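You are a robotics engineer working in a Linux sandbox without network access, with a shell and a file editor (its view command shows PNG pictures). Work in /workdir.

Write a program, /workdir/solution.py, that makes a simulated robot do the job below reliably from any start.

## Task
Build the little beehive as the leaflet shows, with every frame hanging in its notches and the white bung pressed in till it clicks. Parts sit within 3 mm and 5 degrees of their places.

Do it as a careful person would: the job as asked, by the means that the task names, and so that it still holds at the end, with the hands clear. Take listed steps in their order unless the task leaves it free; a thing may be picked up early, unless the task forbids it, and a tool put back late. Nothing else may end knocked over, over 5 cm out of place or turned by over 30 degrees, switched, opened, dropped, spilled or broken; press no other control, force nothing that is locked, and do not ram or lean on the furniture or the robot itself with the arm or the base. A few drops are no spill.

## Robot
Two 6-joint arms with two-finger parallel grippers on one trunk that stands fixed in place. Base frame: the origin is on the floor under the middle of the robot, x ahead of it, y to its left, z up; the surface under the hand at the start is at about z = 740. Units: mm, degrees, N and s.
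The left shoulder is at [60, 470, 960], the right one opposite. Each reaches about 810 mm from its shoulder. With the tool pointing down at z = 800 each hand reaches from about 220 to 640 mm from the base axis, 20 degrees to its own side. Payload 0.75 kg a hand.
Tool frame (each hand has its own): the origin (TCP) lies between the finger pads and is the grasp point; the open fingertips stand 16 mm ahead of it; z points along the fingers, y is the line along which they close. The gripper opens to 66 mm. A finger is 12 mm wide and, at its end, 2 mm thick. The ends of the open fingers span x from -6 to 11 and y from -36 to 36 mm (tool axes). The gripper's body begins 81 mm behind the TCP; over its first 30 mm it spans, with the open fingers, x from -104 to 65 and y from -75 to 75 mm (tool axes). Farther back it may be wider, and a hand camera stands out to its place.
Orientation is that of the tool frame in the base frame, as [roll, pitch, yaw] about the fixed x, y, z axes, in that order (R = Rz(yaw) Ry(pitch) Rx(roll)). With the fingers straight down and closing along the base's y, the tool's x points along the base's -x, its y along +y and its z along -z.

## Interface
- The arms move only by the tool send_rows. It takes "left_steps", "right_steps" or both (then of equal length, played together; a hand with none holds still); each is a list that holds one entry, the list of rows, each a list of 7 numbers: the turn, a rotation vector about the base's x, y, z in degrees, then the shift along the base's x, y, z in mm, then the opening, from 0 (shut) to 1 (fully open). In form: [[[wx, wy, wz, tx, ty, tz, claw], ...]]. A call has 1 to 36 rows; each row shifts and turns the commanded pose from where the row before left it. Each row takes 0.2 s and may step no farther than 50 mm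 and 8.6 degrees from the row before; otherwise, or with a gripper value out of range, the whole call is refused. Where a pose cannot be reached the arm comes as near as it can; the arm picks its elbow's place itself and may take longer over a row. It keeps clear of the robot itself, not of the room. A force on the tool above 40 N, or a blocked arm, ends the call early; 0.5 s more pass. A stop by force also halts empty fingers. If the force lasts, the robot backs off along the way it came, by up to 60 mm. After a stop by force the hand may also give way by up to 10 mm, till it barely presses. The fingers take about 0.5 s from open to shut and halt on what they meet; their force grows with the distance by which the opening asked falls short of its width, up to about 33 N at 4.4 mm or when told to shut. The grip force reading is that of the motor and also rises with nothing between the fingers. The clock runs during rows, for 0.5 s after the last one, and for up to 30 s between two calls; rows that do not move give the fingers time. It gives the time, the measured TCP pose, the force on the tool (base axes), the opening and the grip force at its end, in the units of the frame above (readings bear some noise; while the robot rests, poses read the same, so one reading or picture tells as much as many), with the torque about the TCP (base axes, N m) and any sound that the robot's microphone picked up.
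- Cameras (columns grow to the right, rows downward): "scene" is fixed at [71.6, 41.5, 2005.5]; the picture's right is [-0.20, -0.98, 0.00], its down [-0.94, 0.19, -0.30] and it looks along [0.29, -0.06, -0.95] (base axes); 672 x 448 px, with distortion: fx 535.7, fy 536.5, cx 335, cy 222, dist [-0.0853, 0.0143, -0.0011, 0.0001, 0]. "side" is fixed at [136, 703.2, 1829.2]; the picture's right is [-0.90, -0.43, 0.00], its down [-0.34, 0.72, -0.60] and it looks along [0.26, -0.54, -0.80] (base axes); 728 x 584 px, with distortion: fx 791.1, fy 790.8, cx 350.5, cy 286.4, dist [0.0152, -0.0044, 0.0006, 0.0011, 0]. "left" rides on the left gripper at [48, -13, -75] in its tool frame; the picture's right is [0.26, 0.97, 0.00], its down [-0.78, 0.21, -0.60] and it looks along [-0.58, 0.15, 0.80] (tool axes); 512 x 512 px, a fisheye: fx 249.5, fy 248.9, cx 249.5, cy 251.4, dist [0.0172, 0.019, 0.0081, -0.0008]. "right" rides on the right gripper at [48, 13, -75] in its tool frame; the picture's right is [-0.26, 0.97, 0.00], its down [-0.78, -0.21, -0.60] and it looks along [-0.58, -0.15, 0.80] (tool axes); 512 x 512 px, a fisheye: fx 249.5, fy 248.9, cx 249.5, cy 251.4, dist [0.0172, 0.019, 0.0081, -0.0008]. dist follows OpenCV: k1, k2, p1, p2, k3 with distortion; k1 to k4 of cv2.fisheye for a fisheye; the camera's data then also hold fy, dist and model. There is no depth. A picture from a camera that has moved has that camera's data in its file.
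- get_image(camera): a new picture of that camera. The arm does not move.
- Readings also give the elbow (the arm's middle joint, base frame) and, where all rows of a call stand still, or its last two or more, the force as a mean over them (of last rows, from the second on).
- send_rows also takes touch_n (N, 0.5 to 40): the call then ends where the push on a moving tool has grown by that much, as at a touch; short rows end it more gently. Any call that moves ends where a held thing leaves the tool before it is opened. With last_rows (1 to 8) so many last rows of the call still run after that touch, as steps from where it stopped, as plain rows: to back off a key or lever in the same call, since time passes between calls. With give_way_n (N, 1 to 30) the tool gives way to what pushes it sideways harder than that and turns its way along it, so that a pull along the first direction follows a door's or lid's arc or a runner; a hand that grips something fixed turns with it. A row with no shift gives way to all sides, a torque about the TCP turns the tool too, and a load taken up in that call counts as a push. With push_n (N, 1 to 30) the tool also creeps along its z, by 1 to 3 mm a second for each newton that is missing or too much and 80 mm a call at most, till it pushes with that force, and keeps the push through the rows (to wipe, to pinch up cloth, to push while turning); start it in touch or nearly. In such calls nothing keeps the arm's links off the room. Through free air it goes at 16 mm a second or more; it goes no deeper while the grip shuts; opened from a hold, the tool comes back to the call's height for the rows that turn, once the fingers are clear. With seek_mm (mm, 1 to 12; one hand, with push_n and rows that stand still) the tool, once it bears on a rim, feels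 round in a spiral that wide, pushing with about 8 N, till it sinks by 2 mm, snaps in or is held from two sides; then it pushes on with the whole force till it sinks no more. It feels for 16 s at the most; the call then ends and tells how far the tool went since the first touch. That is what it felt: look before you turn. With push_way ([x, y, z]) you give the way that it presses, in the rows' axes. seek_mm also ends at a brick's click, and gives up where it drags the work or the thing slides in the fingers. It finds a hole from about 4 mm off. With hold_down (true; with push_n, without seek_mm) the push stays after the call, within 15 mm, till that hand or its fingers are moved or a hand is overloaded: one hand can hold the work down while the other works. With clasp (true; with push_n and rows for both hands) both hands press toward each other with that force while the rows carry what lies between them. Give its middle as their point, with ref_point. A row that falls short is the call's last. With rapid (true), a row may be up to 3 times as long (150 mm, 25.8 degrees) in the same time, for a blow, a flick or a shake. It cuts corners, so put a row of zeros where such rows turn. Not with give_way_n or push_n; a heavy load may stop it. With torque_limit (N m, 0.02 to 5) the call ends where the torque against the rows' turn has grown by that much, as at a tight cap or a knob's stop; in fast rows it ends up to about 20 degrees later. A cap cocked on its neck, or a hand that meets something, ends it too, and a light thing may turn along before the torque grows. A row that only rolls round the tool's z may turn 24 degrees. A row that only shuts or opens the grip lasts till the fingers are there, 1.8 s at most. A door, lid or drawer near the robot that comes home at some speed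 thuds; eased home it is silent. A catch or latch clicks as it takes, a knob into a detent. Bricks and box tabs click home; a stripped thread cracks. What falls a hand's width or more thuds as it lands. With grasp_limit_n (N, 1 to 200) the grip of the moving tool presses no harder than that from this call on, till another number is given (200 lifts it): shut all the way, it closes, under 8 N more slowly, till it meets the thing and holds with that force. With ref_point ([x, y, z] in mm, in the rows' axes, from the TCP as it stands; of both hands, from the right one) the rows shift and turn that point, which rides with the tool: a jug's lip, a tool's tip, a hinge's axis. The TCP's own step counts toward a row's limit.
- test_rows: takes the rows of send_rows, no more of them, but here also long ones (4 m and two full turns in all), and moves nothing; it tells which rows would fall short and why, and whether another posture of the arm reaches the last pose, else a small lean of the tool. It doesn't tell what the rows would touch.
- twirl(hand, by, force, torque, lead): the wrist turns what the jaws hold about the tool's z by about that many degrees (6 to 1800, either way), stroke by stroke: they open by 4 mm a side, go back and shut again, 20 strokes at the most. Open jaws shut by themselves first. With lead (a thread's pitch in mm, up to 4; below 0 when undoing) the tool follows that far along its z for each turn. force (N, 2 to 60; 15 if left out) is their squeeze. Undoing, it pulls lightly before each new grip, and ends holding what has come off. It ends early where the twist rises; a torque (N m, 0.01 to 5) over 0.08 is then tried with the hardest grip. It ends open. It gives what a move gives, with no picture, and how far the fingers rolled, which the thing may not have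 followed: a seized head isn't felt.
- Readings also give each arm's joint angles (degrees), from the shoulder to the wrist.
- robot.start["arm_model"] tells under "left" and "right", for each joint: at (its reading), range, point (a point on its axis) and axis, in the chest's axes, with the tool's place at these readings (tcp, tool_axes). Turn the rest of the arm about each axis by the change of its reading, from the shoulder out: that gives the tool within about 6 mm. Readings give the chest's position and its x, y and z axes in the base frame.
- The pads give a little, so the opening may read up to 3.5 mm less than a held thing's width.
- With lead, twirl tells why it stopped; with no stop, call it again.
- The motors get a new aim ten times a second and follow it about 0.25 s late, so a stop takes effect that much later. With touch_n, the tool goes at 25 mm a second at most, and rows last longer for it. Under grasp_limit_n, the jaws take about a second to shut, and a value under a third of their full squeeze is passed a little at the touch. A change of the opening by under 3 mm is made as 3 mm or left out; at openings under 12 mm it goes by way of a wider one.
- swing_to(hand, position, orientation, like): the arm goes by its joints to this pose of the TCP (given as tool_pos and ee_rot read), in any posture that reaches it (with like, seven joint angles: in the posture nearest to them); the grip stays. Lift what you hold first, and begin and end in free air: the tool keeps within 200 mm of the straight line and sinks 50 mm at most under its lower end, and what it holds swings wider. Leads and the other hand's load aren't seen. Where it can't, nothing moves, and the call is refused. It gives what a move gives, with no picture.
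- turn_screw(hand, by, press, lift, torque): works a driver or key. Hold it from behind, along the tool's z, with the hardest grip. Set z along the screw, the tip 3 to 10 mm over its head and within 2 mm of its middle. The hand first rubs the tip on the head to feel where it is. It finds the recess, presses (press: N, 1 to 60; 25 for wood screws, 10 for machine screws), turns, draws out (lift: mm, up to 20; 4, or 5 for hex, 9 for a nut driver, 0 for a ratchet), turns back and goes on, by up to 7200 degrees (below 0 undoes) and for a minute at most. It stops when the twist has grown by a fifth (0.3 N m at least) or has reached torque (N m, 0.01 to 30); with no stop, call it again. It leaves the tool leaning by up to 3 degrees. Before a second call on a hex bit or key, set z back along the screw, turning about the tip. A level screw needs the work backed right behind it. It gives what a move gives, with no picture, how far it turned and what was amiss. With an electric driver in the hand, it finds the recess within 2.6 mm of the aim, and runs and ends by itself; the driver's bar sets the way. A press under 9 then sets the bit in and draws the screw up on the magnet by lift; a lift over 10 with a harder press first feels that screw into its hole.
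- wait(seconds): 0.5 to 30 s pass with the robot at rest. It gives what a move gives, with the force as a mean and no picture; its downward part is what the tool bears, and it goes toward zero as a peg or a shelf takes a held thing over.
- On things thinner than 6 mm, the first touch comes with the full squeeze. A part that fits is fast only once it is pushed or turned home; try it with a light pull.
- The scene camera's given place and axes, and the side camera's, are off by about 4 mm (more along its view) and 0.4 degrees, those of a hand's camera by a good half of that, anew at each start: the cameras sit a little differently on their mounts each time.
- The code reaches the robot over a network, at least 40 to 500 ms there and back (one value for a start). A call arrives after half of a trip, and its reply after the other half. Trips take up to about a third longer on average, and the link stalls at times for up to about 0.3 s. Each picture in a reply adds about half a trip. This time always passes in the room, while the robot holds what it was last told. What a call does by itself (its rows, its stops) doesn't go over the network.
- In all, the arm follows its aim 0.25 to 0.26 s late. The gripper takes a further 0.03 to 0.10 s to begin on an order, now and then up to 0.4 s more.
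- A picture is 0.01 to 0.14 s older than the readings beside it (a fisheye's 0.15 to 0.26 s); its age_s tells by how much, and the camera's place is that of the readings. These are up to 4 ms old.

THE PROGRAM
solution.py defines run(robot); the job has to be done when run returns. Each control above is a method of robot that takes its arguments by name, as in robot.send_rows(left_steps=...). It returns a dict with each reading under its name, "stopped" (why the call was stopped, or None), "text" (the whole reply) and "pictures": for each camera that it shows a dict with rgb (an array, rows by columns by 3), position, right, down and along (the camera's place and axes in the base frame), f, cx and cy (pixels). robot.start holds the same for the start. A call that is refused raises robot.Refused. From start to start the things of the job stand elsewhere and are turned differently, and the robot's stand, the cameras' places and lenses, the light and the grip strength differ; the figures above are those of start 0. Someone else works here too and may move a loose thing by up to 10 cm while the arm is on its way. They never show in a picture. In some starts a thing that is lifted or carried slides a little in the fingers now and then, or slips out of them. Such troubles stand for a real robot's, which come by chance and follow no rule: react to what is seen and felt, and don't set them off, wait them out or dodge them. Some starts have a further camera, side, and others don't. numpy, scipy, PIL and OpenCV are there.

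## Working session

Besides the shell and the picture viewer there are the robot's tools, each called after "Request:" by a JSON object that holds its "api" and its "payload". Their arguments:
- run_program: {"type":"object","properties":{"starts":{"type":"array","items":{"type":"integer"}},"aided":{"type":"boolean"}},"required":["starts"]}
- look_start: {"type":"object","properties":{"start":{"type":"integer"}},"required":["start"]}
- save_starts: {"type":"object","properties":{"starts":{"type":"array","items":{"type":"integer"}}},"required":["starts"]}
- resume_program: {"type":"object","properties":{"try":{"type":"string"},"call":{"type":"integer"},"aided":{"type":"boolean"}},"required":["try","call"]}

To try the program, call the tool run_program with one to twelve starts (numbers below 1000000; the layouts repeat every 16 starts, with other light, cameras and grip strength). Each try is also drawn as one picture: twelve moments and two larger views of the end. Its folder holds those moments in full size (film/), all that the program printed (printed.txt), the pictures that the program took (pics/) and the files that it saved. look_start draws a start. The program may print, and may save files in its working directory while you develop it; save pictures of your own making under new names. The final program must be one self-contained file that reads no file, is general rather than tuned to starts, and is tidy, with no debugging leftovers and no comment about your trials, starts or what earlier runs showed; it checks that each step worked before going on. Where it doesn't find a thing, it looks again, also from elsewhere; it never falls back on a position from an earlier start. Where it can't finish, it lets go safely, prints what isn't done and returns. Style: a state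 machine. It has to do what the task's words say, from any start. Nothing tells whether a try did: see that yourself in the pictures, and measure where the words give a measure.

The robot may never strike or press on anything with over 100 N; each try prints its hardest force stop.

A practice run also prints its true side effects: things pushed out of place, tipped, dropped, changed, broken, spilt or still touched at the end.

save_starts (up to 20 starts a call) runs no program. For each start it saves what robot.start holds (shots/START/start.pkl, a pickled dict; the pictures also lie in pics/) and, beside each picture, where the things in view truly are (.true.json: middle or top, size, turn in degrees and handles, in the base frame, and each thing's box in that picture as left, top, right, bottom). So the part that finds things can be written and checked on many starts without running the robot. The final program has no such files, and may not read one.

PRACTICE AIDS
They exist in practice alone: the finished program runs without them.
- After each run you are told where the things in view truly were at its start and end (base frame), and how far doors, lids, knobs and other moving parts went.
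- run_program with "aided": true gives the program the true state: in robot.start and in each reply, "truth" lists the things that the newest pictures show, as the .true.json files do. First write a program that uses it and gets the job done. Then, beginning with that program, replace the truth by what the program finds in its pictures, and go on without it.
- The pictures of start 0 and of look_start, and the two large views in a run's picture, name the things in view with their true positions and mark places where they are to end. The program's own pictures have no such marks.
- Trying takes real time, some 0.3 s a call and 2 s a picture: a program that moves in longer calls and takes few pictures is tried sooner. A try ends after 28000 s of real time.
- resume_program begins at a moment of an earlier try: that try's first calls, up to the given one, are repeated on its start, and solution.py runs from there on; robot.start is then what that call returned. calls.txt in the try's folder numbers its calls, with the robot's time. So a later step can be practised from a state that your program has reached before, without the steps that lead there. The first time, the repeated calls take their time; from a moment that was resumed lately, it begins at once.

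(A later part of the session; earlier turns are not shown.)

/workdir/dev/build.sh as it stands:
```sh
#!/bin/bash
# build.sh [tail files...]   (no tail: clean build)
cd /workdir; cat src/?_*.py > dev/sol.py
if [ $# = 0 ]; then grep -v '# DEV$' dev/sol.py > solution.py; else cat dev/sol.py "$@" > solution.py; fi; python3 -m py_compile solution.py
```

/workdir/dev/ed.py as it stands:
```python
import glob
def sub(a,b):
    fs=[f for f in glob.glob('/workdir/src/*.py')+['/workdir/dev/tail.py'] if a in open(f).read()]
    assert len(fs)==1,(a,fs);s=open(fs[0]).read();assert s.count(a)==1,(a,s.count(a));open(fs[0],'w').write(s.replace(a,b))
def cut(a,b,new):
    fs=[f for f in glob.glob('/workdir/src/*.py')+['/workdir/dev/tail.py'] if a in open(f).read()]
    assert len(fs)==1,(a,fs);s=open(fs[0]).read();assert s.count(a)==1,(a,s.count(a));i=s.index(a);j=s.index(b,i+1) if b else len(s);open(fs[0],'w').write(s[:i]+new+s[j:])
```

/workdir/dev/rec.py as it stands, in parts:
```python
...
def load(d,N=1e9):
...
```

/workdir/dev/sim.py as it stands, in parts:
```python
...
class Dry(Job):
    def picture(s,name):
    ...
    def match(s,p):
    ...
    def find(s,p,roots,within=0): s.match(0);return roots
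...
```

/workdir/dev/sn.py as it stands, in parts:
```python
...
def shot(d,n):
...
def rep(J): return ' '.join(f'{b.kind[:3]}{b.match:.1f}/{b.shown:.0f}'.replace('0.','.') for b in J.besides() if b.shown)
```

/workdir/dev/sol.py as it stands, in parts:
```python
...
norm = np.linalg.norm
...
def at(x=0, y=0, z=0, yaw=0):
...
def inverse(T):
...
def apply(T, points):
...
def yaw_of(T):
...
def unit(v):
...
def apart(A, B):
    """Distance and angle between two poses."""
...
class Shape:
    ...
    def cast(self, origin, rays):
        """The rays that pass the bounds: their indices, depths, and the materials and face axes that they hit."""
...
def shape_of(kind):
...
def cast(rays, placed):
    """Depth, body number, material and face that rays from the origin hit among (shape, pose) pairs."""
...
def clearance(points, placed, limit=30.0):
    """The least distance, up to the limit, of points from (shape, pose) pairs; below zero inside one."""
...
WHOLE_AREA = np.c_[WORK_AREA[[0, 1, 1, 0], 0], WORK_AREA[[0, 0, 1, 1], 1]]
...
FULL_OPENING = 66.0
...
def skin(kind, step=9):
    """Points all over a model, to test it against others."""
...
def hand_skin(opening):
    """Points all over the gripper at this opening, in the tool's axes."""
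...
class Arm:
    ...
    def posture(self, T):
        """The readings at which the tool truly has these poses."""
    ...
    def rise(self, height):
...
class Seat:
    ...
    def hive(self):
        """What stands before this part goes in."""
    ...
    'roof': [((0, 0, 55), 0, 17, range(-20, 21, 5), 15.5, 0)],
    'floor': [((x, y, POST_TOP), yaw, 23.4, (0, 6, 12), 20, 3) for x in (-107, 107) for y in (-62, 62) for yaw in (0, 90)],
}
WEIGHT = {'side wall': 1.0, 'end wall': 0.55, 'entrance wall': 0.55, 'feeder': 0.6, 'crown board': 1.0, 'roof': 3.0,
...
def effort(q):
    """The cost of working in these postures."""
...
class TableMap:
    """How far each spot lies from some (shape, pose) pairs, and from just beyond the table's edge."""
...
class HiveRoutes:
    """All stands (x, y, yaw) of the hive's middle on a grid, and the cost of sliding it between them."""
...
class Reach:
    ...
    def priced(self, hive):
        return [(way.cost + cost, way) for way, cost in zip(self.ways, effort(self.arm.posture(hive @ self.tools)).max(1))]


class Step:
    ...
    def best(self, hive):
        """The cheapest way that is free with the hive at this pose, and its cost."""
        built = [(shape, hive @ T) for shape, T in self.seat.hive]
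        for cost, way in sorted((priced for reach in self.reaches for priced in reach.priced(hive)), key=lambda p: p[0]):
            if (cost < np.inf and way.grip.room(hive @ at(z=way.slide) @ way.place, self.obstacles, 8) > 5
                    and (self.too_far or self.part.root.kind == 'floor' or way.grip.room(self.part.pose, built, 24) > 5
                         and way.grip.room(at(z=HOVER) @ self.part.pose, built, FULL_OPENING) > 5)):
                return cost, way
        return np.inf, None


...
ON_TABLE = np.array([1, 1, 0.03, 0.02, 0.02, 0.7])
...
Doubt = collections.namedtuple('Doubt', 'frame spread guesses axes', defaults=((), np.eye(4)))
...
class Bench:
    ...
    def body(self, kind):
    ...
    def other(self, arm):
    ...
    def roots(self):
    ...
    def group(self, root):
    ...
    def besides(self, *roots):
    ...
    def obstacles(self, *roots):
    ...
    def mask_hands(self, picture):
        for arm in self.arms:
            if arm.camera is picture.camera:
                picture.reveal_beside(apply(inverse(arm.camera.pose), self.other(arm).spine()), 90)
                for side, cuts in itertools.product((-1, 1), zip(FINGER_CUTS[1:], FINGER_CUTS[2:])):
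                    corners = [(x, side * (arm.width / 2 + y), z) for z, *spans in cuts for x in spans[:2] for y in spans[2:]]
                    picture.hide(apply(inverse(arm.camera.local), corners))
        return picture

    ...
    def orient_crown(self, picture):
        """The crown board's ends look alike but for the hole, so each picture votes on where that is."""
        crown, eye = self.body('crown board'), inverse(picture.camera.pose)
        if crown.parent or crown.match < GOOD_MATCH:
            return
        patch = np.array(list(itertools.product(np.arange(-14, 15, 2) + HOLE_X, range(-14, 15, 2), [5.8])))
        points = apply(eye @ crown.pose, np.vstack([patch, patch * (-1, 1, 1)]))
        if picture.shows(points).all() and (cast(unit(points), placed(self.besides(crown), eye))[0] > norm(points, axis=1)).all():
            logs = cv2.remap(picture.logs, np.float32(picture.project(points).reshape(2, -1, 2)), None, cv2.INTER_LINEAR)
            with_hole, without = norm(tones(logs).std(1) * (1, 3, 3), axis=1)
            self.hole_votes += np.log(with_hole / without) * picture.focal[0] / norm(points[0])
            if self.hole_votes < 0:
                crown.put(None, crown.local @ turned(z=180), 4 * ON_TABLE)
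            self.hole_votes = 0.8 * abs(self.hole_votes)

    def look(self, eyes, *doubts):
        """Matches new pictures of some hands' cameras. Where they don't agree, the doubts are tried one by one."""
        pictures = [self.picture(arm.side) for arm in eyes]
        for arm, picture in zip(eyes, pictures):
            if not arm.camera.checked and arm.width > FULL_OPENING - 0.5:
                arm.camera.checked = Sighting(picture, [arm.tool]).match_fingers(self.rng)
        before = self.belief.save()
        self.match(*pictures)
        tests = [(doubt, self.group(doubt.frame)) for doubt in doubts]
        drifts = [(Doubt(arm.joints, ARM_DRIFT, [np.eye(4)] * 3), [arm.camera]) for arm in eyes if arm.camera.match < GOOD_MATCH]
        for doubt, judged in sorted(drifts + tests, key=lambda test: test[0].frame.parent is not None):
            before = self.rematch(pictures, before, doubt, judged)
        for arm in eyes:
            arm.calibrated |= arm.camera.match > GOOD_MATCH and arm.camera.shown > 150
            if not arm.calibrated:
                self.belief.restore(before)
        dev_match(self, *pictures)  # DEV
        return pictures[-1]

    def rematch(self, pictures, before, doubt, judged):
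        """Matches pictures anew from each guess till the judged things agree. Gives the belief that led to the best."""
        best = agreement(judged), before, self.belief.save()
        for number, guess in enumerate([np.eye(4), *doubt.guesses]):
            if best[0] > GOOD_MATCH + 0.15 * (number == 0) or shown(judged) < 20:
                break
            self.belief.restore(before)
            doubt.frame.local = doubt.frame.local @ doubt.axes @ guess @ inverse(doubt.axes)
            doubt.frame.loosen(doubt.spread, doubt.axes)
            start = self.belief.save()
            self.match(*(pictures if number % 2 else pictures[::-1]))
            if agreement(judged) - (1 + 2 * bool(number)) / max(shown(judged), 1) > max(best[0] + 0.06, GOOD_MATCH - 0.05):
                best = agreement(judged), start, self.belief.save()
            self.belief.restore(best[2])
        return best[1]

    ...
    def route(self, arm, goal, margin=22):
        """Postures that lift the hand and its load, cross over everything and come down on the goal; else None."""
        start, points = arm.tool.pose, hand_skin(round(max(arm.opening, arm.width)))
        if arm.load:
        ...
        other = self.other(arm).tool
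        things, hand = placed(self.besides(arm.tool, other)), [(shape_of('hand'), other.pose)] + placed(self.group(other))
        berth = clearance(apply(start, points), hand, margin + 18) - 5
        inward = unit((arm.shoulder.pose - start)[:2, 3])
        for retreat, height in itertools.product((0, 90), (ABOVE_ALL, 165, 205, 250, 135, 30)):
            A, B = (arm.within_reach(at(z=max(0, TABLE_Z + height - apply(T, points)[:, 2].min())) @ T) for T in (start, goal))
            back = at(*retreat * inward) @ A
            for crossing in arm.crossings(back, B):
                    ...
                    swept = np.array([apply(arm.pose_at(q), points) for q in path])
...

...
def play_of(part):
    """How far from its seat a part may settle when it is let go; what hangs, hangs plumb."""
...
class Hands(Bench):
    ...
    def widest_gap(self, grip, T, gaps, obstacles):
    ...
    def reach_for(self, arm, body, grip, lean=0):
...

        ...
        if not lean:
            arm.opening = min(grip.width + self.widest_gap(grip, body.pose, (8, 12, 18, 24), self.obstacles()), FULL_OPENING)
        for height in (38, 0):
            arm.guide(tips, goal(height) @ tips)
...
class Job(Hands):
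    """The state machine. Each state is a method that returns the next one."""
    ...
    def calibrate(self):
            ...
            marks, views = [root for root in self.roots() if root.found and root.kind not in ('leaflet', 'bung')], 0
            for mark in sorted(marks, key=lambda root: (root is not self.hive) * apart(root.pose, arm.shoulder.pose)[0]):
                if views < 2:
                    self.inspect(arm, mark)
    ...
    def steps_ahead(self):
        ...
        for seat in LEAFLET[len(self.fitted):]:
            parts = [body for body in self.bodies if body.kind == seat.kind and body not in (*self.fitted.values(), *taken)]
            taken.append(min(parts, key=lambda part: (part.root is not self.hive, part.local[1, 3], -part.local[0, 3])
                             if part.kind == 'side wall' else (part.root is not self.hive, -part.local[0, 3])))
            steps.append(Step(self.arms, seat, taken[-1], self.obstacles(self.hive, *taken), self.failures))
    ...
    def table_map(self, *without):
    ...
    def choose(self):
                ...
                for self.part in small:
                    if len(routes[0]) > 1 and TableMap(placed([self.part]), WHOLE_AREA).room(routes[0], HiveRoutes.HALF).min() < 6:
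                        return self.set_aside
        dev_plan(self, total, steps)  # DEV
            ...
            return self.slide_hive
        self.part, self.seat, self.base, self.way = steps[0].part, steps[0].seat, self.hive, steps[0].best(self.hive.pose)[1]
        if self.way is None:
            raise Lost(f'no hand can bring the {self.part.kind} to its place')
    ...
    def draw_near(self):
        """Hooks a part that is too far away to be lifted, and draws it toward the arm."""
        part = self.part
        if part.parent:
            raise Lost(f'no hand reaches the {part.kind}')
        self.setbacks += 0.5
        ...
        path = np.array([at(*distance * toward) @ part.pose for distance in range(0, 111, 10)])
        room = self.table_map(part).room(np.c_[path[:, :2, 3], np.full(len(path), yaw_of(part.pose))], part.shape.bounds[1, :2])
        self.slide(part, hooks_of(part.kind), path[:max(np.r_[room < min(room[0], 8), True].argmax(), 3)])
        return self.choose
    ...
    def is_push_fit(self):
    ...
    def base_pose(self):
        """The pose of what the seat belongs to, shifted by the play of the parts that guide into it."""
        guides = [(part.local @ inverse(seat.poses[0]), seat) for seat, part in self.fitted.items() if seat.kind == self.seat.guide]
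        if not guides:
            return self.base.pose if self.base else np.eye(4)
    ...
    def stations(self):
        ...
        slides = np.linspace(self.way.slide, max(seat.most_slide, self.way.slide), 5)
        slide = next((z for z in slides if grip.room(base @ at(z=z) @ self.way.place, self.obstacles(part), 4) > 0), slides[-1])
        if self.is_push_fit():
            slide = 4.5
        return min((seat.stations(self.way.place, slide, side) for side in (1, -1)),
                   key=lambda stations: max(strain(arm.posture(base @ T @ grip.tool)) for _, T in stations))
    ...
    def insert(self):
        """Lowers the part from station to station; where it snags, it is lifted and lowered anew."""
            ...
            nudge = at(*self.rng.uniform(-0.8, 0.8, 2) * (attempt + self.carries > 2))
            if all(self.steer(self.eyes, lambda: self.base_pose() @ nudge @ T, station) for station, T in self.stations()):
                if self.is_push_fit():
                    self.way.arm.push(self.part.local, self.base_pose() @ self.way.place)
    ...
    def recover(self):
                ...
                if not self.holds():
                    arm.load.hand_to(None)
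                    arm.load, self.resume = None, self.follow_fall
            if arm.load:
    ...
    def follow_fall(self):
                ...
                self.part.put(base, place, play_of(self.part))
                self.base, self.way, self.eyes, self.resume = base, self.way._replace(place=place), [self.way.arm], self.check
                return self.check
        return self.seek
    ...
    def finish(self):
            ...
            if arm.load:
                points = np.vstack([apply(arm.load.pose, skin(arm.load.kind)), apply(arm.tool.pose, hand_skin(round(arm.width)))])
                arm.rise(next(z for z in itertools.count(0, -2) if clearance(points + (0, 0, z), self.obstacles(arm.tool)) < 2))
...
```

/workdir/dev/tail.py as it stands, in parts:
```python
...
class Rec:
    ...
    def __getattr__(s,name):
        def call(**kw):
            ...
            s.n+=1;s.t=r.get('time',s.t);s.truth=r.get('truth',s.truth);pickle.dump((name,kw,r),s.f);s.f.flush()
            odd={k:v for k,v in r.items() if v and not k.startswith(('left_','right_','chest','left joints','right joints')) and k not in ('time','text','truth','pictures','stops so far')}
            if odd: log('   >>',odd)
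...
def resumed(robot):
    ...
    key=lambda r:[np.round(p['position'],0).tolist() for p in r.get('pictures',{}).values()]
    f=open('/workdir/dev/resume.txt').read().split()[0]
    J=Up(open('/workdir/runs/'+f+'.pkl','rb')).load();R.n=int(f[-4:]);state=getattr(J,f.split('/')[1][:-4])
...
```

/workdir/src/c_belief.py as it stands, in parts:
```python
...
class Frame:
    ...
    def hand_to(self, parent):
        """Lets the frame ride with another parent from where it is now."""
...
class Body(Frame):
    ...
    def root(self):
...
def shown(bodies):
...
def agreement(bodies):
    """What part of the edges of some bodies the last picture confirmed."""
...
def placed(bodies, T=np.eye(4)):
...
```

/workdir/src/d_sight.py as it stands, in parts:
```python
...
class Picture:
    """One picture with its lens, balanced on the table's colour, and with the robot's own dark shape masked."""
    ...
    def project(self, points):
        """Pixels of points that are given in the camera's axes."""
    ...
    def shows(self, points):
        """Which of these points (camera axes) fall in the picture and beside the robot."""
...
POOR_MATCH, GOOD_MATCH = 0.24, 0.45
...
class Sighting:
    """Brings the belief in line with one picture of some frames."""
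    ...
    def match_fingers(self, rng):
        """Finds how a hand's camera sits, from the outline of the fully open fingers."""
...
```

```bash
cd /workdir/dev; cat > /tmp/e3.py <<'EOF'
import sys; sys.path.insert(0,'/workdir/dev')
from ed import *
sub('''(0, 6, 12), 20, 3) for x in (-107, 107)''','''(0, 6, 12), 20, 3)
              for x in (-107, 107)''')
sub('''        return [(way.cost + cost, way) for way, cost in zip(self.ways, effort(self.arm.posture(hive @ self.tools)).max(1))]
''','''        costs = effort(self.arm.posture(hive @ self.tools)).max(1)
        return [(way.cost + cost, way) for way, cost in zip(self.ways, costs)]
''')
sub('''        for cost, way in sorted((priced for reach in self.reaches for priced in reach.priced(hive)), key=lambda p: p[0]):
''','''        options = [option for reach in self.reaches for option in reach.priced(hive)]
        for cost, way in sorted(options, key=lambda option: option[0]):
''')
sub('''(arm.width / 2 + y), z) for z, *spans in cuts''','''(arm.width / 2 + y), z)
                               for z, *spans in cuts''')
cut('''        if picture.shows(points).all() and (cast''','''            with_hole, without''','''        depths = cast(unit(points), placed(self.besides(crown), eye))[0]
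        if picture.shows(points).all() and (depths > norm(points, axis=1)).all():
            pixels = np.float32(picture.project(points).reshape(2, -1, 2))
            logs = cv2.remap(picture.logs, pixels, None, cv2.INTER_LINEAR)
''')
sub('''[np.eye(4)] * 3), [arm.camera]) for arm in eyes''','''[np.eye(4)] * 3), [arm.camera])
                  for arm in eyes''')
sub('''            if agreement(judged) - (1 + 2 * bool(number)) / max(shown(judged), 1) > max(best[0] + 0.06, GOOD_MATCH - 0.05):
''','''            luck = (1 + 2 * bool(number)) / max(shown(judged), 1)
            if agreement(judged) - luck > max(best[0] + 0.06, GOOD_MATCH - 0.05):
''')
sub('''        things, hand = placed(self.besides(arm.tool, other)), [(shape_of('hand'), other.pose)] + placed(self.group(other))
''','''        things = placed(self.besides(arm.tool, other))
        hand = [(shape_of('hand'), other.pose)] + placed(self.group(other))
''')
sub('''[:, 2].min())) @ T) for T in (start, goal))''','''[:, 2].min())) @ T)
                    for T in (start, goal))''')
sub('''            arm.opening = min(grip.width + self.widest_gap(grip, body.pose, (8, 12, 18, 24), self.obstacles()), FULL_OPENING)
''','''            gap = self.widest_gap(grip, body.pose, (8, 12, 18, 24), self.obstacles())
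            arm.opening = min(grip.width + gap, FULL_OPENING)
''')
sub('''            for mark in sorted(marks, key=lambda root: (root is not self.hive) * apart(root.pose, arm.shoulder.pose)[0]):
''','''            marks.sort(key=lambda root: (root is not self.hive) * apart(root.pose, arm.shoulder.pose)[0])
            for mark in marks:
''')
sub('''            parts = [body for body in self.bodies if body.kind == seat.kind and body not in (*self.fitted.values(), *taken)]
''','''            parts = [body for body in self.bodies
                     if body.kind == seat.kind and body not in (*self.fitted.values(), *taken)]
''')
sub('''                    if len(routes[0]) > 1 and TableMap(placed([self.part]), WHOLE_AREA).room(routes[0], HiveRoutes.HALF).min() < 6:
''','''                    room = TableMap(placed([self.part]), WHOLE_AREA).room(routes[0], HiveRoutes.HALF)
                    if len(routes[0]) > 1 and room.min() < 6:
''')
sub('''        self.part, self.seat, self.base, self.way = steps[0].part, steps[0].seat, self.hive, steps[0].best(self.hive.pose)[1]
''','''        self.part, self.seat, self.base = steps[0].part, steps[0].seat, self.hive
        self.way = steps[0].best(self.hive.pose)[1]
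''')
sub('''        room = self.table_map(part).room(np.c_[path[:, :2, 3], np.full(len(path), yaw_of(part.pose))], part.shape.bounds[1, :2])
''','''        stands = np.c_[path[:, :2, 3], np.full(len(path), yaw_of(part.pose))]
        room = self.table_map(part).room(stands, part.shape.bounds[1, :2])
''')
sub('''inverse(seat.poses[0]), seat) for seat, part in''','''inverse(seat.poses[0]), seat)
                  for seat, part in''')
sub('''        slide = next((z for z in slides if grip.room(base @ at(z=z) @ self.way.place, self.obstacles(part), 4) > 0), slides[-1])
        if self.is_push_fit():
            slide = 4.5
''','''        roomy = (z for z in slides if grip.room(base @ at(z=z) @ self.way.place, self.obstacles(part), 4) > 0)
        slide = 4.5 if self.is_push_fit() else next(roomy, slides[-1])
''')
sub('''nudge @ T, station) for station, T in''','''nudge @ T, station)
                   for station, T in''')
sub('''        part = self.part
        stuck = Doubt(part, 2.5 * play_of(part), [at(z=z) for z in (8, 18, 28, 38)]) if self.base else Doubt(part, 6 * ON_TABLE)
''','''        part, too_high = self.part, [at(z=z) for z in (8, 18, 28, 38)]
        stuck = Doubt(part, 2.5 * play_of(part), too_high) if self.base else Doubt(part, 6 * ON_TABLE)
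''')
sub('''                self.base, self.way, self.eyes, self.resume = base, self.way._replace(place=place), [self.way.arm], self.check
''','''                self.base, self.way = base, self.way._replace(place=place)
                self.eyes, self.resume = [self.way.arm], self.check
''')
cut('''                points = np.vstack([apply(arm.load.pose, skin''','''                arm.load.hand_to(None)
                self.let_go''','''                hand, obstacles = apply(arm.tool.pose, hand_skin(round(arm.width))), self.obstacles(arm.tool)
                points = np.vstack([apply(arm.load.pose, skin(arm.load.kind)), hand])
                arm.rise(next(z for z in itertools.count(0, -2) if clearance(points + (0, 0, z), obstacles) < 2))
''')
EOF
python3 /tmp/e3.py; awk 'length>120 && !/# DEV$/ {print FILENAME":"FNR": "$0}' ../src/*.py; ./build.sh dev/tail.py; export OMP_NUM_THREADS=1 OPENBLAS_NUM_THREADS=1; time V=1 python3 sim.py 7 4; cat > /tmp/t1.py <<'EOF'
import sys;sys.path.insert(0,'/workdir/dev')
from sn import *
import glob
d='033_start187'
for f in sorted(glob.glob(f'/workdir/runs/{d}/m*.pkl'))[:3]:
    J,P=shot(d,int(f[-8:-4]));J.match(P);print(rep(J))
st=pickle.load(open('/workdir/shots/0/start.pkl','rb'))
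class R: start=st
J=Job(R)
for arm in J.arms: print(Sighting(Picture(st['pictures'][arm.side],arm.camera),[arm.tool]).match_fingers(J.rng))
print([b.kind for b in J.find(Picture(st['pictures']['scene'],J.cameras['scene']),J.roots())],J.hole_votes)
EOF
python3 /tmp/t1.py; df -h /workdir | tail -1
```

```text
7: 14 done t1052 cpu54 (-50,0,105) sidL60v40 sidL50/13v30 (30,40,-112) endL40v30 (-10,0,172) (-50,80,68) entL50v30 (10,-60,-45) gatL40 feeR30v4 (-120,70,45) excL60 fraL40v4 fraL40 fraL30 fraL30 croR20 bunL50 DRAW_NEAR rooR20
     HITS {'press:bung:hand-bung': -7}
4: 14 done t828 cpu40 (-40,70,0) sidL40v30 (-10,-30,-22) sidL20 endL40v30 entL20 gatL20 feeR20v4 excL30 fraL20 fraL20 fraL20 fraL10 croR20 bunL40 rooR10
     HITS {'press:bung:hand-bung': -7}
lea.9/35 sid.9/104 end.8/8 ent.6/46 fra.8/40 fra.9/42 fra.9/49 fra.8/56 exc.8/25 cro.9/168 fee.4/19 flo.8/384 blo1.0/28 gat.7/44
lea.5/50 rac.8/24 cra.8/156 cro.9/132 blo1.0/29
lea.9/35 sid.9/104 ent.6/46 fra.8/27 fra.8/28 fra.8/30 fra.7/47 exc.9/17 cro.8/181 fee.3/8 flo.8/372 blo1.0/28 gat.8/44
False
True
['leaflet', 'roof', 'rack', 'cradle', 'crown board', 'feeder', 'floor', 'block', 'bung'] 0
/dev/vda        252G   10G   72G  13% /
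real	0m55.233s
user	1m34.589s
sys	0m0.272s
```

```bash
cd /tmp; export OMP_NUM_THREADS=1 OPENBLAS_NUM_THREADS=1; grep -v '# DEV$' /workdir/dev/sol.py > after_reflow.py; cat > t2.py <<'EOF'
import pickle,numpy as np,before_reflow,after_reflow
for n in (0,5):
  st=pickle.load(open(f'/workdir/shots/{n}/start.pkl','rb'))
  class R: start=st
  out=[]
  for S in (before_reflow,after_reflow):
    J=S.Job(R)
    r=[S.Sighting(S.Picture(st['pictures'][arm.side],arm.camera),[arm.tool]).match_fingers(J.rng) for arm in J.arms]
    J.find(S.Picture(st['pictures']['scene'],J.cameras['scene']),J.roots())
    J.match(J.mask_hands(S.Picture(st['pictures']['right'],J.cameras['right'])))
    out.append(np.array([f.pose for f in J.belief.frames]));print(r)
  print(abs(out[0]-out[1]).max())
EOF
python3 t2.py; rm -rf /tmp/src_034; cp -r /workdir/src /tmp/src_034
```

```text
[np.False_, np.True_]
[np.False_, np.True_]
0.0
[np.True_, np.True_]
[np.True_, np.True_]
0.0
```

Request:
{"api": "run_program", "payload": {"starts": [208,209,210,211,212,213,214,215,220,221,222,223], "aided": true}}

```text
start 208: the program ran to its end; ended at 1636 s after 935 calls; force stops 0; side effects: none; picture: runs/034_start208/film.png
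truly, at the start (base frame, mm): hive floor middle [544.0, -142.0, 809.0], turned -170.0 degrees; notched side wall middle [572.0, 195.0, 798.0], turned -84.0 degrees; notched side wall middle [624.0, 200.0, 798.0], turned -84.0 degrees; end wall middle [527.0, 123.0, 798.0], turned -84.0 degrees; entrance wall middle [510.0, 258.0, 798.0], turned -84.0 degrees; wax frame middle [383.0, 355.0, 808.0], turned -84.0 degrees; wax frame middle [387.0, 311.0, 808.0], turned -84.0 degrees; wax frame middle [391.0, 267.0, 808.0], turned -84.0 degrees; wax frame middle [396.0, 224.0, 808.0], turned -84.0 degrees; queen excluder middle [400.0, 180.0, 802.0], turned -84.0 degrees; candy feeder middle [353.0, -162.0, 782.0], turned -1.0 degrees; entrance gate middle [317.0, 52.0, 770.0], turned -80.0 degrees; crown board middle [364.0, -383.0, 751.0], turned -86.0 degrees; hive roof middle [581.0, -421.0, 768.0], turned 85.0 degrees; feed hole bung middle [479.0, 6.0, 750.0], turned -103.0 degrees; frame cradle middle [391.0, 267.0, 791.0], turned -84.0 degrees
truly, at the end (base frame, mm): hive floor middle [528.0, -39.0, 809.0], turned -29.0 degrees; notched side wall middle [574.0, 6.0, 802.0], turned -29.0 degrees; notched side wall middle [676.0, 225.0, 757.0], turned -86.0 degrees; end wall middle [534.0, 116.0, 798.0], turned -86.0 degrees; entrance wall middle [520.0, 251.0, 798.0], turned -86.0 degrees; wax frame middle [383.0, 355.0, 808.0], turned -84.0 degrees; wax frame middle [387.0, 311.0, 808.0], turned -84.0 degrees; wax frame middle [391.0, 267.0, 808.0], turned -84.0 degrees; wax frame middle [396.0, 224.0, 808.0], turned -84.0 degrees; queen excluder middle [400.0, 180.0, 802.0], turned -84.0 degrees; candy feeder middle [353.0, -162.0, 782.0], turned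 -1.0 degrees; entrance gate middle [317.0, 52.0, 770.0], turned -80.0 degrees; crown board middle [364.0, -383.0, 751.0], turned -86.0 degrees; hive roof middle [581.0, -421.0, 768.0], turned 85.0 degrees; feed hole bung middle [510.0, 431.0, 750.0], turned -178.0 degrees
Setback: the left arm stopped: stopped in row 7 (left hand): the held thing left the tool; the commanded pose is now the measured one
Setback: the side wall does not go in
Setback: the side wall does not go in
Setback: the left hand finds no free way
Setback: the side wall does not go in
Setback: the side wall does not go in
Setback: the side wall does not go in
Setback: the side wall does not go in
Setback: the side wall does not go in
Setback: the side wall does not go in
Setback: the side wall does not go in
Setback: the side wall does not go in
Not fitted: side wall, end wall, entrance wall, gate, feeder, excluder, frame, frame, frame, frame, crown board, bung, roof

start 209: the program ran to its end; ended at 1250 s after 804 calls; force stops 0; side effects: none; picture: runs/034_start209/film.png
truly, at the start (base frame, mm): hive floor middle [559.0, -46.0, 809.0], turned -83.0 degrees; notched side wall middle [590.0, 296.0, 798.0], turned -103.0 degrees; notched side wall middle [641.0, 284.0, 798.0], turned -103.0 degrees; end wall middle [524.0, 242.0, 798.0], turned -103.0 degrees; entrance wall middle [551.0, 375.0, 798.0], turned -103.0 degrees; wax frame middle [395.0, 413.0, 808.0], turned -92.0 degrees; wax frame middle [393.0, 369.0, 808.0], turned -92.0 degrees; wax frame middle [392.0, 325.0, 808.0], turned -92.0 degrees; wax frame middle [390.0, 281.0, 808.0], turned -92.0 degrees; queen excluder middle [388.0, 237.0, 802.0], turned -92.0 degrees; candy feeder middle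 [327.0, -138.0, 782.0], turned -38.0 degrees; entrance gate middle [389.0, 110.0, 770.0], turned -90.0 degrees; crown board middle [446.0, -362.0, 751.0], turned -87.0 degrees; hive roof middle [664.0, -368.0, 768.0], turned 89.0 degrees; feed hole bung middle [358.0, -38.0, 750.0], turned 113.0 degrees; small parts block middle [399.0, 82.0, 753.0], turned -90.0 degrees
truly, at the end (base frame, mm): hive floor middle [516.0, 29.0, 809.0], turned -105.0 degrees; notched side wall middle [571.0, -5.0, 802.0], turned -105.0 degrees; notched side wall middle [451.0, 27.0, 802.0], turned -105.0 degrees; end wall middle [483.0, -93.0, 802.0], turned -15.0 degrees; entrance wall middle [539.0, 117.0, 802.0], turned 165.0 degrees; wax frame middle [513.0, 20.0, 809.0], turned -106.0 degrees; wax frame middle [504.0, -12.0, 809.0], turned -106.0 degrees; queen excluder middle [497.0, -36.0, 803.0], turned -105.0 degrees; candy feeder middle [490.0, -64.0, 794.0], turned -105.0 degrees; entrance gate middle [543.0, 130.0, 778.0], turned 165.0 degrees; crown board middle [510.0, 9.0, 863.0], turned -105.0 degrees; hive roof middle [511.0, 11.0, 876.0], turned 75.0 degrees; feed hole bung middle [491.0, -64.0, 862.0], turned -170.0 degrees; frame cradle middle [391.0, 325.0, 791.0], turned -92.0 degrees
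The hive is built.

start 210: the program ran to its end; ended at 1514 s after 914 calls; force stops 0; side effects: none; picture: runs/034_start210/film.png
truly, at the start (base frame, mm): hive floor middle [566.0, -108.0, 809.0], turned -90.0 degrees; notched side wall middle [549.0, 217.0, 798.0], turned -92.0 degrees; notched side wall middle [601.0, 215.0, 798.0], turned -92.0 degrees; end wall middle [495.0, 150.0, 798.0], turned -92.0 degrees; entrance wall middle [495.0, 286.0, 798.0], turned -92.0 degrees; wax frame middle [356.0, 319.0, 808.0], turned -86.0 degrees; wax frame middle [359.0, 275.0, 808.0], turned -86.0 degrees; wax frame middle [362.0, 231.0, 808.0], turned -86.0 degrees; wax frame middle [365.0, 187.0, 808.0], turned -86.0 degrees; queen excluder middle [368.0, 143.0, 802.0], turned -86.0 degrees; candy feeder middle [427.0, 5.0, 782.0], turned -14.0 degrees; entrance gate middle [315.0, -48.0, 770.0], turned -78.0 degrees; crown board middle [450.0, -450.0, 751.0], turned -67.0 degrees; hive roof middle [685.0, -490.0, 768.0], turned -92.0 degrees; feed hole bung middle [410.0, -192.0, 750.0], turned 35.0 degrees; frame cradle middle [362.0, 231.0, 791.0], turned -86.0 degrees
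truly, at the end (base frame, mm): hive floor middle [512.0, -31.0, 809.0], turned 22.0 degrees; notched side wall middle [507.0, 34.0, 802.0], turned 22.0 degrees; notched side wall middle [554.0, -81.0, 802.0], turned 22.0 degrees; end wall middle [630.0, 17.0, 802.0], turned -68.0 degrees; entrance wall middle [427.0, -64.0, 802.0], turned -68.0 degrees; wax frame middle [458.0, -53.0, 809.0], turned -158.0 degrees; wax frame middle [490.0, -40.0, 809.0], turned -158.0 degrees; wax frame middle [522.0, -27.0, 809.0], turned -158.0 degrees; wax frame middle [552.0, -15.0, 809.0], turned -158.0 degrees; queen excluder middle [574.0, -5.0, 803.0], turned -158.0 degrees; candy feeder middle [604.0, 3.0, 794.0], turned -158.0 degrees; entrance gate middle [415.0, -68.0, 778.0], turned -68.0 degrees; crown board middle [531.0, -22.0, 863.0], turned 22.0 degrees; hive roof middle [531.0, -24.0, 876.0], turned 22.0 degrees; feed hole bung middle [601.0, 6.0, 862.0], turned 128.0 degrees
The hive is built.

start 211: the program ran to its end; ended at 1404 s after 781 calls; force stops 0; side effects: none; picture: runs/034_start211/film.png
truly, at the start (base frame, mm): hive floor middle [489.0, -54.0, 809.0], turned -85.0 degrees; notched side wall middle [531.0, 281.0, 798.0], turned -90.0 degrees; notched side wall middle [583.0, 281.0, 798.0], turned -90.0 degrees; end wall middle [479.0, 213.0, 798.0], turned -90.0 degrees; entrance wall middle [475.0, 349.0, 798.0], turned -90.0 degrees; wax frame middle [331.0, 352.0, 808.0], turned -78.0 degrees; wax frame middle [341.0, 309.0, 808.0], turned -78.0 degrees; wax frame middle [350.0, 267.0, 808.0], turned -78.0 degrees; wax frame middle [360.0, 224.0, 808.0], turned -78.0 degrees; queen excluder middle [369.0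, 181.0, 802.0], turned -78.0 degrees; candy feeder middle [325.0, -167.0, 782.0], turned 128.0 degrees; entrance gate middle [281.0, 57.0, 770.0], turned -68.0 degrees; crown board middle [312.0, -415.0, 751.0], turned -80.0 degrees; hive roof middle [512.0, -428.0, 768.0], turned 90.0 degrees; feed hole bung middle [298.0, -258.0, 750.0], turned -82.0 degrees; frame cradle middle [350.0, 267.0, 791.0], turned -78.0 degrees
truly, at the end (base frame, mm): hive floor middle [440.0, -9.0, 809.0], turned -118.0 degrees; notched side wall middle [486.0, -55.0, 802.0], turned -118.0 degrees; notched side wall middle [376.0, 3.0, 802.0], turned -118.0 degrees; end wall middle [381.0, -121.0, 802.0], turned -28.0 degrees; entrance wall middle [483.0, 72.0, 802.0], turned 152.0 degrees; wax frame middle [469.0, 43.0, 809.0], turned -117.0 degrees; wax frame middle [452.0, 12.0, 809.0], turned -117.0 degrees; wax frame middle [419.0, -47.0, 809.0], turned -117.0 degrees; queen excluder middle [408.0, -69.0, 803.0], turned -117.0 degrees; candy feeder middle [394.0, -95.0, 794.0], turned -118.0 degrees; entrance gate middle [489.0, 83.0, 778.0], turned 152.0 degrees; crown board middle [431.0, -27.0, 863.0], turned -118.0 degrees; hive roof middle [431.0, -27.0, 876.0], turned -118.0 degrees; feed hole bung middle [396.0, -94.0, 862.0], turned -84.0 degrees
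Setback: the crown board is not where it was
Setback: the right arm stopped: stopped in row 4 (right hand): the held thing left the tool; the commanded pose is now the measured one
The hive is built.

start 212: the program ran to its end; ended at 1331 s after 723 calls; force stops 0; side effects: none; picture: runs/034_start212/film.png
truly, at the start (base frame, mm): hive floor middle [453.0, -60.0, 809.0], turned -96.0 degrees; notched side wall middle [544.0, 282.0, 798.0], turned -90.0 degrees; notched side wall middle [596.0, 282.0, 798.0], turned -90.0 degrees; end wall middle [492.0, 214.0, 798.0], turned -90.0 degrees; entrance wall middle [488.0, 350.0, 798.0], turned -90.0 degrees; wax frame middle [357.0, 411.0, 808.0], turned -81.0 degrees; wax frame middle [364.0, 368.0, 808.0], turned -81.0 degrees; wax frame middle [370.0, 324.0, 808.0], turned -81.0 degrees; wax frame middle [377.0, 281.0, 808.0], turned -81.0 degrees; queen excluder middle [384.0, 237.0, 802.0], turned -81.0 degrees; candy feeder middle [615.0, -144.0, 782.0], turned -19.0 degrees; entrance gate middle [291.0, 70.0, 770.0], turned -103.0 degrees; crown board middle [333.0, -414.0, 751.0], turned -99.0 degrees; hive roof middle [549.0, -406.0, 768.0], turned -95.0 degrees; feed hole bung middle [626.0, 51.0, 750.0], turned 5.0 degrees; frame cradle middle [370.0, 324.0, 791.0], turned -81.0 degrees
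truly, at the end (base frame, mm): hive floor middle [418.0, 2.0, 809.0], turned -119.0 degrees; notched side wall middle [462.0, -46.0, 802.0], turned -119.0 degrees; notched side wall middle [354.0, 15.0, 802.0], turned -119.0 degrees; end wall middle [356.0, -109.0, 802.0], turned -29.0 degrees; entrance wall middle [462.0, 81.0, 802.0], turned 151.0 degrees; wax frame middle [446.0, 51.0, 809.0], turned -120.0 degrees; wax frame middle [430.0, 22.0, 809.0], turned -120.0 degrees; wax frame middle [412.0, -8.0, 809.0], turned -119.0 degrees; wax frame middle [396.0, -37.0, 809.0], turned -120.0 degrees; queen excluder middle [384.0, -59.0, 803.0], turned -119.0 degrees; candy feeder middle [370.0, -83.0, 794.0], turned -119.0 degrees; entrance gate middle [469.0, 93.0, 778.0], turned 151.0 degrees; crown board middle [408.0, -17.0, 863.0], turned -119.0 degrees; hive roof middle [409.0, -16.0, 876.0], turned 61.0 degrees; feed hole bung middle [371.0, -83.0, 862.0], turned 38.0 degrees; frame cradle middle [370.0, 324.0, 791.0], turned -81.0 degrees
The hive is built.

start 213: the program ran to its end; ended at 1295 s after 845 calls; force stops 0; side effects: none; picture: runs/034_start213/film.png
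truly, at the start (base frame, mm): hive floor middle [540.0, -48.0, 809.0], turned 2.0 degrees; notched side wall middle [552.0, 251.0, 798.0], turned -90.0 degrees; notched side wall middle [604.0, 251.0, 798.0], turned -90.0 degrees; end wall middle [500.0, 183.0, 798.0], turned -90.0 degrees; entrance wall middle [496.0, 319.0, 798.0], turned -90.0 degrees; wax frame middle [391.0, 329.0, 808.0], turned -96.0 degrees; wax frame middle [386.0, 285.0, 808.0], turned -96.0 degrees; wax frame middle [382.0, 241.0, 808.0], turned -96.0 degrees; wax frame middle [378.0, 197.0, 808.0], turned -96.0 degrees; queen excluder middle [373.0, 154.0, 802.0], turned -96.0 degrees; candy feeder middle [401.0, -232.0, 782.0], turned 138.0 degrees; entrance gate middle [328.0, 42.0, 770.0], turned -86.0 degrees; crown board middle [415.0, -439.0, 751.0], turned -76.0 degrees; hive roof middle [738.0, -470.0, 768.0], turned 27.0 degrees; feed hole bung middle [299.0, -183.0, 750.0], turned 26.0 degrees; frame cradle middle [382.0, 241.0, 791.0], turned -96.0 degrees
truly, at the end (base frame, mm): hive floor middle [470.0, -21.0, 809.0], turned -108.0 degrees; notched side wall middle [524.0, -59.0, 802.0], turned -108.0 degrees; notched side wall middle [406.0, -20.0, 802.0], turned -108.0 degrees; end wall middle [431.0, -143.0, 802.0], turned -18.0 degrees; entrance wall middle [499.0, 65.0, 802.0], turned 162.0 degrees; wax frame middle [489.0, 35.0, 809.0], turned -108.0 degrees; wax frame middle [467.0, -29.0, 809.0], turned -108.0 degrees; wax frame middle [458.0, -62.0, 809.0], turned -108.0 degrees; queen excluder middle [450.0, -86.0, 803.0], turned -108.0 degrees; candy feeder middle [440.0, -115.0, 794.0], turned 72.0 degrees; entrance gate middle [503.0, 77.0, 778.0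], turned 162.0 degrees; crown board middle [465.0, -40.0, 863.0], turned -108.0 degrees; hive roof middle [466.0, -40.0, 876.0], turned 72.0 degrees; feed hole bung middle [442.0, -112.0, 862.0], turned 166.0 degrees
The hive is built.

start 214: the program ran to its end; ended at 1236 s after 782 calls; force stops 0; side effects: none; picture: runs/034_start214/film.png
truly, at the start (base frame, mm): hive floor middle [529.0, -8.0, 809.0], turned -120.0 degrees; notched side wall middle [604.0, 336.0, 798.0], turned -87.0 degrees; notched side wall middle [656.0, 339.0, 798.0], turned -87.0 degrees; end wall middle [556.0, 265.0, 798.0], turned -87.0 degrees; entrance wall middle [544.0, 400.0, 798.0], turned -87.0 degrees; wax frame middle [407.0, 383.0, 808.0], turned -99.0 degrees; wax frame middle [400.0, 340.0, 808.0], turned -99.0 degrees; wax frame middle [393.0, 296.0, 808.0], turned -99.0 degrees; wax frame middle [387.0, 253.0, 808.0], turned -99.0 degrees; queen excluder middle [380.0, 209.0, 802.0], turned -99.0 degrees; candy feeder middle [333.0, -95.0, 782.0], turned 165.0 degrees; entrance gate middle [325.0, 122.0, 770.0], turned -87.0 degrees; crown board middle [374.0, -360.0, 751.0], turned -99.0 degrees; hive roof middle [586.0, -350.0, 768.0], turned -81.0 degrees; feed hole bung middle [325.0, 4.0, 750.0], turned 79.0 degrees; frame cradle middle [393.0, 296.0, 791.0], turned -99.0 degrees
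truly, at the end (base frame, mm): hive floor middle [473.0, 66.0, 809.0], turned -119.0 degrees; notched side wall middle [518.0, 18.0, 802.0], turned -119.0 degrees; notched side wall middle [409.0, 77.0, 802.0], turned -119.0 degrees; end wall middle [412.0, -45.0, 802.0], turned -29.0 degrees; entrance wall middle [517.0, 146.0, 802.0], turned 151.0 degrees; wax frame middle [502.0, 115.0, 809.0], turned -119.0 degrees; wax frame middle [485.0, 86.0, 809.0], turned -118.0 degrees; wax frame middle [471.0, 55.0, 809.0], turned -118.0 degrees; wax frame middle [452.0, 26.0, 809.0], turned -118.0 degrees; queen excluder middle [440.0, 5.0, 803.0], turned -118.0 degrees; candy feeder middle [426.0, -20.0, 794.0], turned 61.0 degrees; entrance gate middle [523.0, 158.0, 778.0], turned 151.0 degrees; crown board middle [464.0, 48.0, 863.0], turned -119.0 degrees; hive roof middle [465.0, 49.0, 876.0], turned -119.0 degrees; feed hole bung middle [428.0, -18.0, 862.0], turned 150.0 degrees; frame cradle middle [393.0, 296.0, 791.0], turned -99.0 degrees
Setback: the crown board is not where it was
The hive is built.

start 215: the program ran to its end; ended at 2001 s after 1027 calls; force stops 0; side effects: none; picture: runs/034_start215/film.png
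truly, at the start (base frame, mm): hive floor middle [595.0, -111.0, 809.0], turned -165.0 degrees; notched side wall middle [643.0, 214.0, 798.0], turned -89.0 degrees; notched side wall middle [695.0, 215.0, 798.0], turned -89.0 degrees; end wall middle [592.0, 145.0, 798.0], turned -89.0 degrees; entrance wall middle [585.0, 281.0, 798.0], turned -89.0 degrees; wax frame middle [414.0, 383.0, 808.0], turned -75.0 degrees; wax frame middle [425.0, 341.0, 808.0], turned -75.0 degrees; wax frame middle [437.0, 298.0, 808.0], turned -75.0 degrees; wax frame middle [448.0, 256.0, 808.0], turned -75.0 degrees; queen excluder middle [460.0, 213.0, 802.0], turned -75.0 degrees; candy feeder middle [390.0, -108.0, 782.0], turned -5.0 degrees; entrance gate middle [460.0, 116.0, 770.0], turned -80.0 degrees; crown board middle [434.0, -351.0, 751.0], turned -88.0 degrees; hive roof middle [651.0, -475.0, 768.0], turned 99.0 degrees; feed hole bung middle [584.0, 36.0, 750.0], turned 173.0 degrees; frame cradle middle [437.0, 298.0, 791.0], turned -75.0 degrees
truly, at the end (base frame, mm): hive floor middle [476.0, -87.0, 809.0], turned 11.0 degrees; notched side wall middle [486.0, -23.0, 802.0], turned 11.0 degrees; notched side wall middle [508.0, -145.0, 802.0], turned 11.0 degrees; end wall middle [601.0, -64.0, 802.0], turned 101.0 degrees; entrance wall middle [386.0, -104.0, 802.0], turned -79.0 degrees; wax frame middle [420.0, -99.0, 809.0], turned -169.0 degrees; wax frame middle [454.0, -92.0, 809.0], turned -170.0 degrees; wax frame middle [487.0, -86.0, 809.0], turned -170.0 degrees; wax frame middle [520.0, -77.0, 809.0], turned -170.0 degrees; queen excluder middle [544.0, -75.0, 803.0], turned -169.0 degrees; candy feeder middle [573.0, -69.0, 794.0],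 turned -169.0 degrees; entrance gate middle [373.0, -106.0, 778.0], turned -79.0 degrees; crown board middle [495.0, -83.0, 863.0], turned 11.0 degrees; hive roof middle [496.0, -83.0, 876.0], turned 11.0 degrees; feed hole bung middle [570.0, -69.0, 862.0], turned -148.0 degrees; frame cradle middle [437.0, 298.0, 791.0], turned -75.0 degrees
Setback: the crown board is not where it was
The hive is built.

start 220: the program ran to its end; ended at 1394 s after 833 calls; force stops 0; side effects: none; picture: runs/034_start220/film.png
truly, at the start (base frame, mm): hive floor middle [563.0, -114.0, 809.0], turned -95.0 degrees; notched side wall middle [601.0, 224.0, 798.0], turned -92.0 degrees; notched side wall middle [653.0, 222.0, 798.0], turned -92.0 degrees; end wall middle [547.0, 158.0, 798.0], turned -92.0 degrees; entrance wall middle [548.0, 294.0, 798.0], turned -92.0 degrees; wax frame middle [374.0, 315.0, 808.0], turned -84.0 degrees; wax frame middle [379.0, 271.0, 808.0], turned -84.0 degrees; wax frame middle [384.0, 228.0, 808.0], turned -84.0 degrees; wax frame middle [389.0, 184.0, 808.0], turned -84.0 degrees; queen excluder middle [393.0, 140.0, 802.0], turned -84.0 degrees; candy feeder middle [436.0, -195.0, 782.0], turned -176.0 degrees; entrance gate middle [313.0, -62.0, 770.0], turned -91.0 degrees; crown board middle [399.0, -403.0, 751.0], turned -87.0 degrees; hive roof middle [604.0, -433.0, 768.0], turned -91.0 degrees; feed hole bung middle [431.0, -49.0, 750.0], turned -78.0 degrees; frame cradle middle [384.0, 228.0, 791.0], turned -84.0 degrees
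truly, at the end (base frame, mm): hive floor middle [547.0, -64.0, 809.0], turned -128.0 degrees; notched side wall middle [585.0, -117.0, 802.0], turned -128.0 degrees; notched side wall middle [486.0, -42.0, 802.0], turned -128.0 degrees; end wall middle [470.0, -165.0, 802.0], turned -37.0 degrees; entrance wall middle [602.0, 9.0, 802.0], turned 142.0 degrees; wax frame middle [582.0, -18.0, 809.0], turned -127.0 degrees; wax frame middle [541.0, -71.0, 809.0], turned -127.0 degrees; queen excluder middle [507.0, -119.0, 803.0], turned -127.0 degrees; candy feeder middle [488.0, -141.0, 794.0], turned -128.0 degrees; entrance gate middle [610.0, 20.0, 778.0], turned 142.0 degrees; crown board middle [535.0, -79.0, 863.0], turned -127.0 degrees; hive roof middle [535.0, -80.0, 876.0], turned -127.0 degrees; feed hole bung middle [489.0, -140.0, 862.0], turned -66.0 degrees
The hive is built.

start 221: the program ran to its end; ended at 1198 s after 752 calls; force stops 0; side effects: none; picture: runs/034_start221/film.png
truly, at the start (base frame, mm): hive floor middle [477.0, -13.0, 809.0], turned -87.0 degrees; notched side wall middle [559.0, 341.0, 798.0], turned -98.0 degrees; notched side wall middle [611.0, 334.0, 798.0], turned -98.0 degrees; end wall middle [498.0, 282.0, 798.0], turned -98.0 degrees; entrance wall middle [514.0, 417.0, 798.0], turned -98.0 degrees; wax frame middle [358.0, 418.0, 808.0], turned -84.0 degrees; wax frame middle [363.0, 374.0, 808.0], turned -84.0 degrees; wax frame middle [367.0, 331.0, 808.0], turned -84.0 degrees; wax frame middle [372.0, 287.0, 808.0], turned -84.0 degrees; queen excluder middle [377.0, 243.0, 802.0], turned -84.0 degrees; candy feeder middle [325.0, -109.0, 782.0], turned 168.0 degrees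; entrance gate middle [314.0, 82.0, 770.0], turned -91.0 degrees; crown board middle [428.0, -415.0, 751.0], turned -103.0 degrees; hive roof middle [623.0, -385.0, 768.0], turned 90.0 degrees; feed hole bung middle [600.0, -65.0, 750.0], turned 21.0 degrees; small parts block middle [324.0, 55.0, 753.0], turned -91.0 degrees
truly, at the end (base frame, mm): hive floor middle [449.0, 67.0, 809.0], turned -95.0 degrees; notched side wall middle [509.0, 42.0, 802.0], turned -95.0 degrees; notched side wall middle [386.0, 52.0, 802.0], turned -95.0 degrees; end wall middle [439.0, -59.0, 802.0], turned 175.0 degrees; entrance wall middle [456.0, 158.0, 802.0], turned 175.0 degrees; wax frame middle [453.0, 125.0, 809.0], turned -95.0 degrees; wax frame middle [449.0, 91.0, 809.0], turned -95.0 degrees; wax frame middle [448.0, 56.0, 809.0], turned -94.0 degrees; wax frame middle [445.0, 23.0, 809.0], turned -94.0 degrees; queen excluder middle [444.0, -2.0, 803.0], turned -95.0 degrees; candy feeder middle [441.0, -30.0, 794.0], turned 85.0 degrees; entrance gate middle [457.0, 171.0, 778.0], turned 175.0 degrees; crown board middle [449.0, 47.0, 863.0], turned -94.0 degrees; hive roof middle [448.0, 47.0, 876.0], turned 85.0 degrees; feed hole bung middle [443.0, -28.0, 862.0], turned 38.0 degrees; frame cradle middle [367.0, 331.0, 791.0], turned -84.0 degrees
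The hive is built.

start 222: the program ran to its end; ended at 1402 s after 904 calls; force stops 0; side effects: none; picture: runs/034_start222/film.png
truly, at the start (base frame, mm): hive floor middle [567.0, -21.0, 809.0], turned 88.0 degrees; notched side wall middle [585.0, 337.0, 798.0], turned -87.0 degrees; notched side wall middle [637.0, 340.0, 798.0], turned -87.0 degrees; end wall middle [536.0, 267.0, 798.0], turned -87.0 degrees; entrance wall middle [525.0, 402.0, 798.0], turned -87.0 degrees; wax frame middle [408.0, 393.0, 808.0], turned -101.0 degrees; wax frame middle [399.0, 349.0, 808.0], turned -101.0 degrees; wax frame middle [391.0, 306.0, 808.0], turned -101.0 degrees; wax frame middle [383.0, 263.0, 808.0], turned -101.0 degrees; queen excluder middle [375.0, 220.0, 802.0], turned -101.0 degrees; candy feeder middle [314.0, -97.0, 782.0], turned -174.0 degrees; entrance gate middle [403.0, 105.0, 770.0], turned -120.0 degrees; crown board middle [357.0, -321.0, 751.0], turned -89.0 degrees; hive roof middle [573.0, -337.0, 768.0], turned -101.0 degrees; feed hole bung middle [435.0, -148.0, 750.0], turned 139.0 degrees; small parts block middle [398.0, 76.0, 753.0], turned -120.0 degrees
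truly, at the end (base frame, mm): hive floor middle [512.0, 36.0, 809.0], turned -105.0 degrees; notched side wall middle [566.0, 0.0, 802.0], turned -105.0 degrees; notched side wall middle [446.0, 32.0, 802.0], turned -105.0 degrees; end wall middle [479.0, -87.0, 802.0], turned -15.0 degrees; entrance wall middle [535.0, 124.0, 802.0], turned 165.0 degrees; wax frame middle [527.0, 91.0, 809.0], turned -105.0 degrees; wax frame middle [518.0, 58.0, 809.0], turned -105.0 degrees; wax frame middle [508.0, 25.0, 809.0], turned -105.0 degrees; wax frame middle [500.0, -7.0, 809.0], turned -105.0 degrees; queen excluder middle [495.0, -30.0, 803.0], turned -105.0 degrees; candy feeder middle [487.0, -59.0, 794.0], turned -105.0 degrees; entrance gate middle [538.0, 137.0, 778.0], turned 165.0 degrees; crown board middle [506.0, 16.0, 863.0], turned -105.0 degrees; hive roof middle [508.0, 18.0, 876.0], turned 75.0 degrees; feed hole bung middle [486.0, -57.0, 862.0], turned 119.0 degrees; frame cradle middle [391.0, 306.0, 791.0], turned -101.0 degrees
Setback: the roof is not where it was
The hive is built.

start 223: the program ran to its end; ended at 1456 s after 799 calls; force stops 0; side effects: none; picture: runs/034_start223/film.png
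truly, at the start (base frame, mm): hive floor middle [537.0, -51.0, 809.0], turned -3.0 degrees; notched side wall middle [584.0, 314.0, 798.0], turned -106.0 degrees; notched side wall middle [634.0, 300.0, 798.0], turned -106.0 degrees; end wall middle [515.0, 263.0, 798.0], turned -106.0 degrees; entrance wall middle [549.0, 395.0, 798.0], turned -106.0 degrees; wax frame middle [366.0, 415.0, 808.0], turned -88.0 degrees; wax frame middle [367.0, 371.0, 808.0], turned -88.0 degrees; wax frame middle [369.0, 327.0, 808.0], turned -88.0 degrees; wax frame middle [371.0, 283.0, 808.0], turned -88.0 degrees; queen excluder middle [373.0, 239.0, 802.0], turned -88.0 degrees; candy feeder middle [326.0, -112.0, 782.0], turned 16.0 degrees; entrance gate middle [323.0, 138.0, 770.0], turned -80.0 degrees; crown board middle [355.0, -337.0, 751.0], turned -95.0 degrees; hive roof middle [599.0, -363.0, 768.0], turned 26.0 degrees; feed hole bung middle [497.0, 78.0, 750.0], turned 95.0 degrees; frame cradle middle [369.0, 327.0, 791.0], turned -88.0 degrees
truly, at the end (base frame, mm): hive floor middle [409.0, -34.0, 809.0], turned 5.0 degrees; notched side wall middle [424.0, 29.0, 802.0], turned 5.0 degrees; notched side wall middle [435.0, -94.0, 802.0], turned 5.0 degrees; end wall middle [536.0, -24.0, 802.0], turned 95.0 degrees; entrance wall middle [318.0, -42.0, 802.0], turned -85.0 degrees; wax frame middle [353.0, -40.0, 809.0], turned -175.0 degrees; wax frame middle [386.0, -35.0, 809.0], turned -175.0 degrees; wax frame middle [420.0, -33.0, 809.0], turned -175.0 degrees; wax frame middle [454.0, -31.0, 809.0], turned -175.0 degrees; queen excluder middle [478.0, -29.0, 803.0], turned -175.0 degrees; candy feeder middle [507.0, -27.0, 794.0], turned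 5.0 degrees; entrance gate middle [305.0, -42.0, 778.0], turned -85.0 degrees; crown board middle [429.0, -33.0, 863.0], turned 5.0 degrees; hive roof middle [429.0, -33.0, 876.0], turned 5.0 degrees; frame cradle middle [369.0, 327.0, 791.0], turned -88.0 degrees
The hive is built.
```

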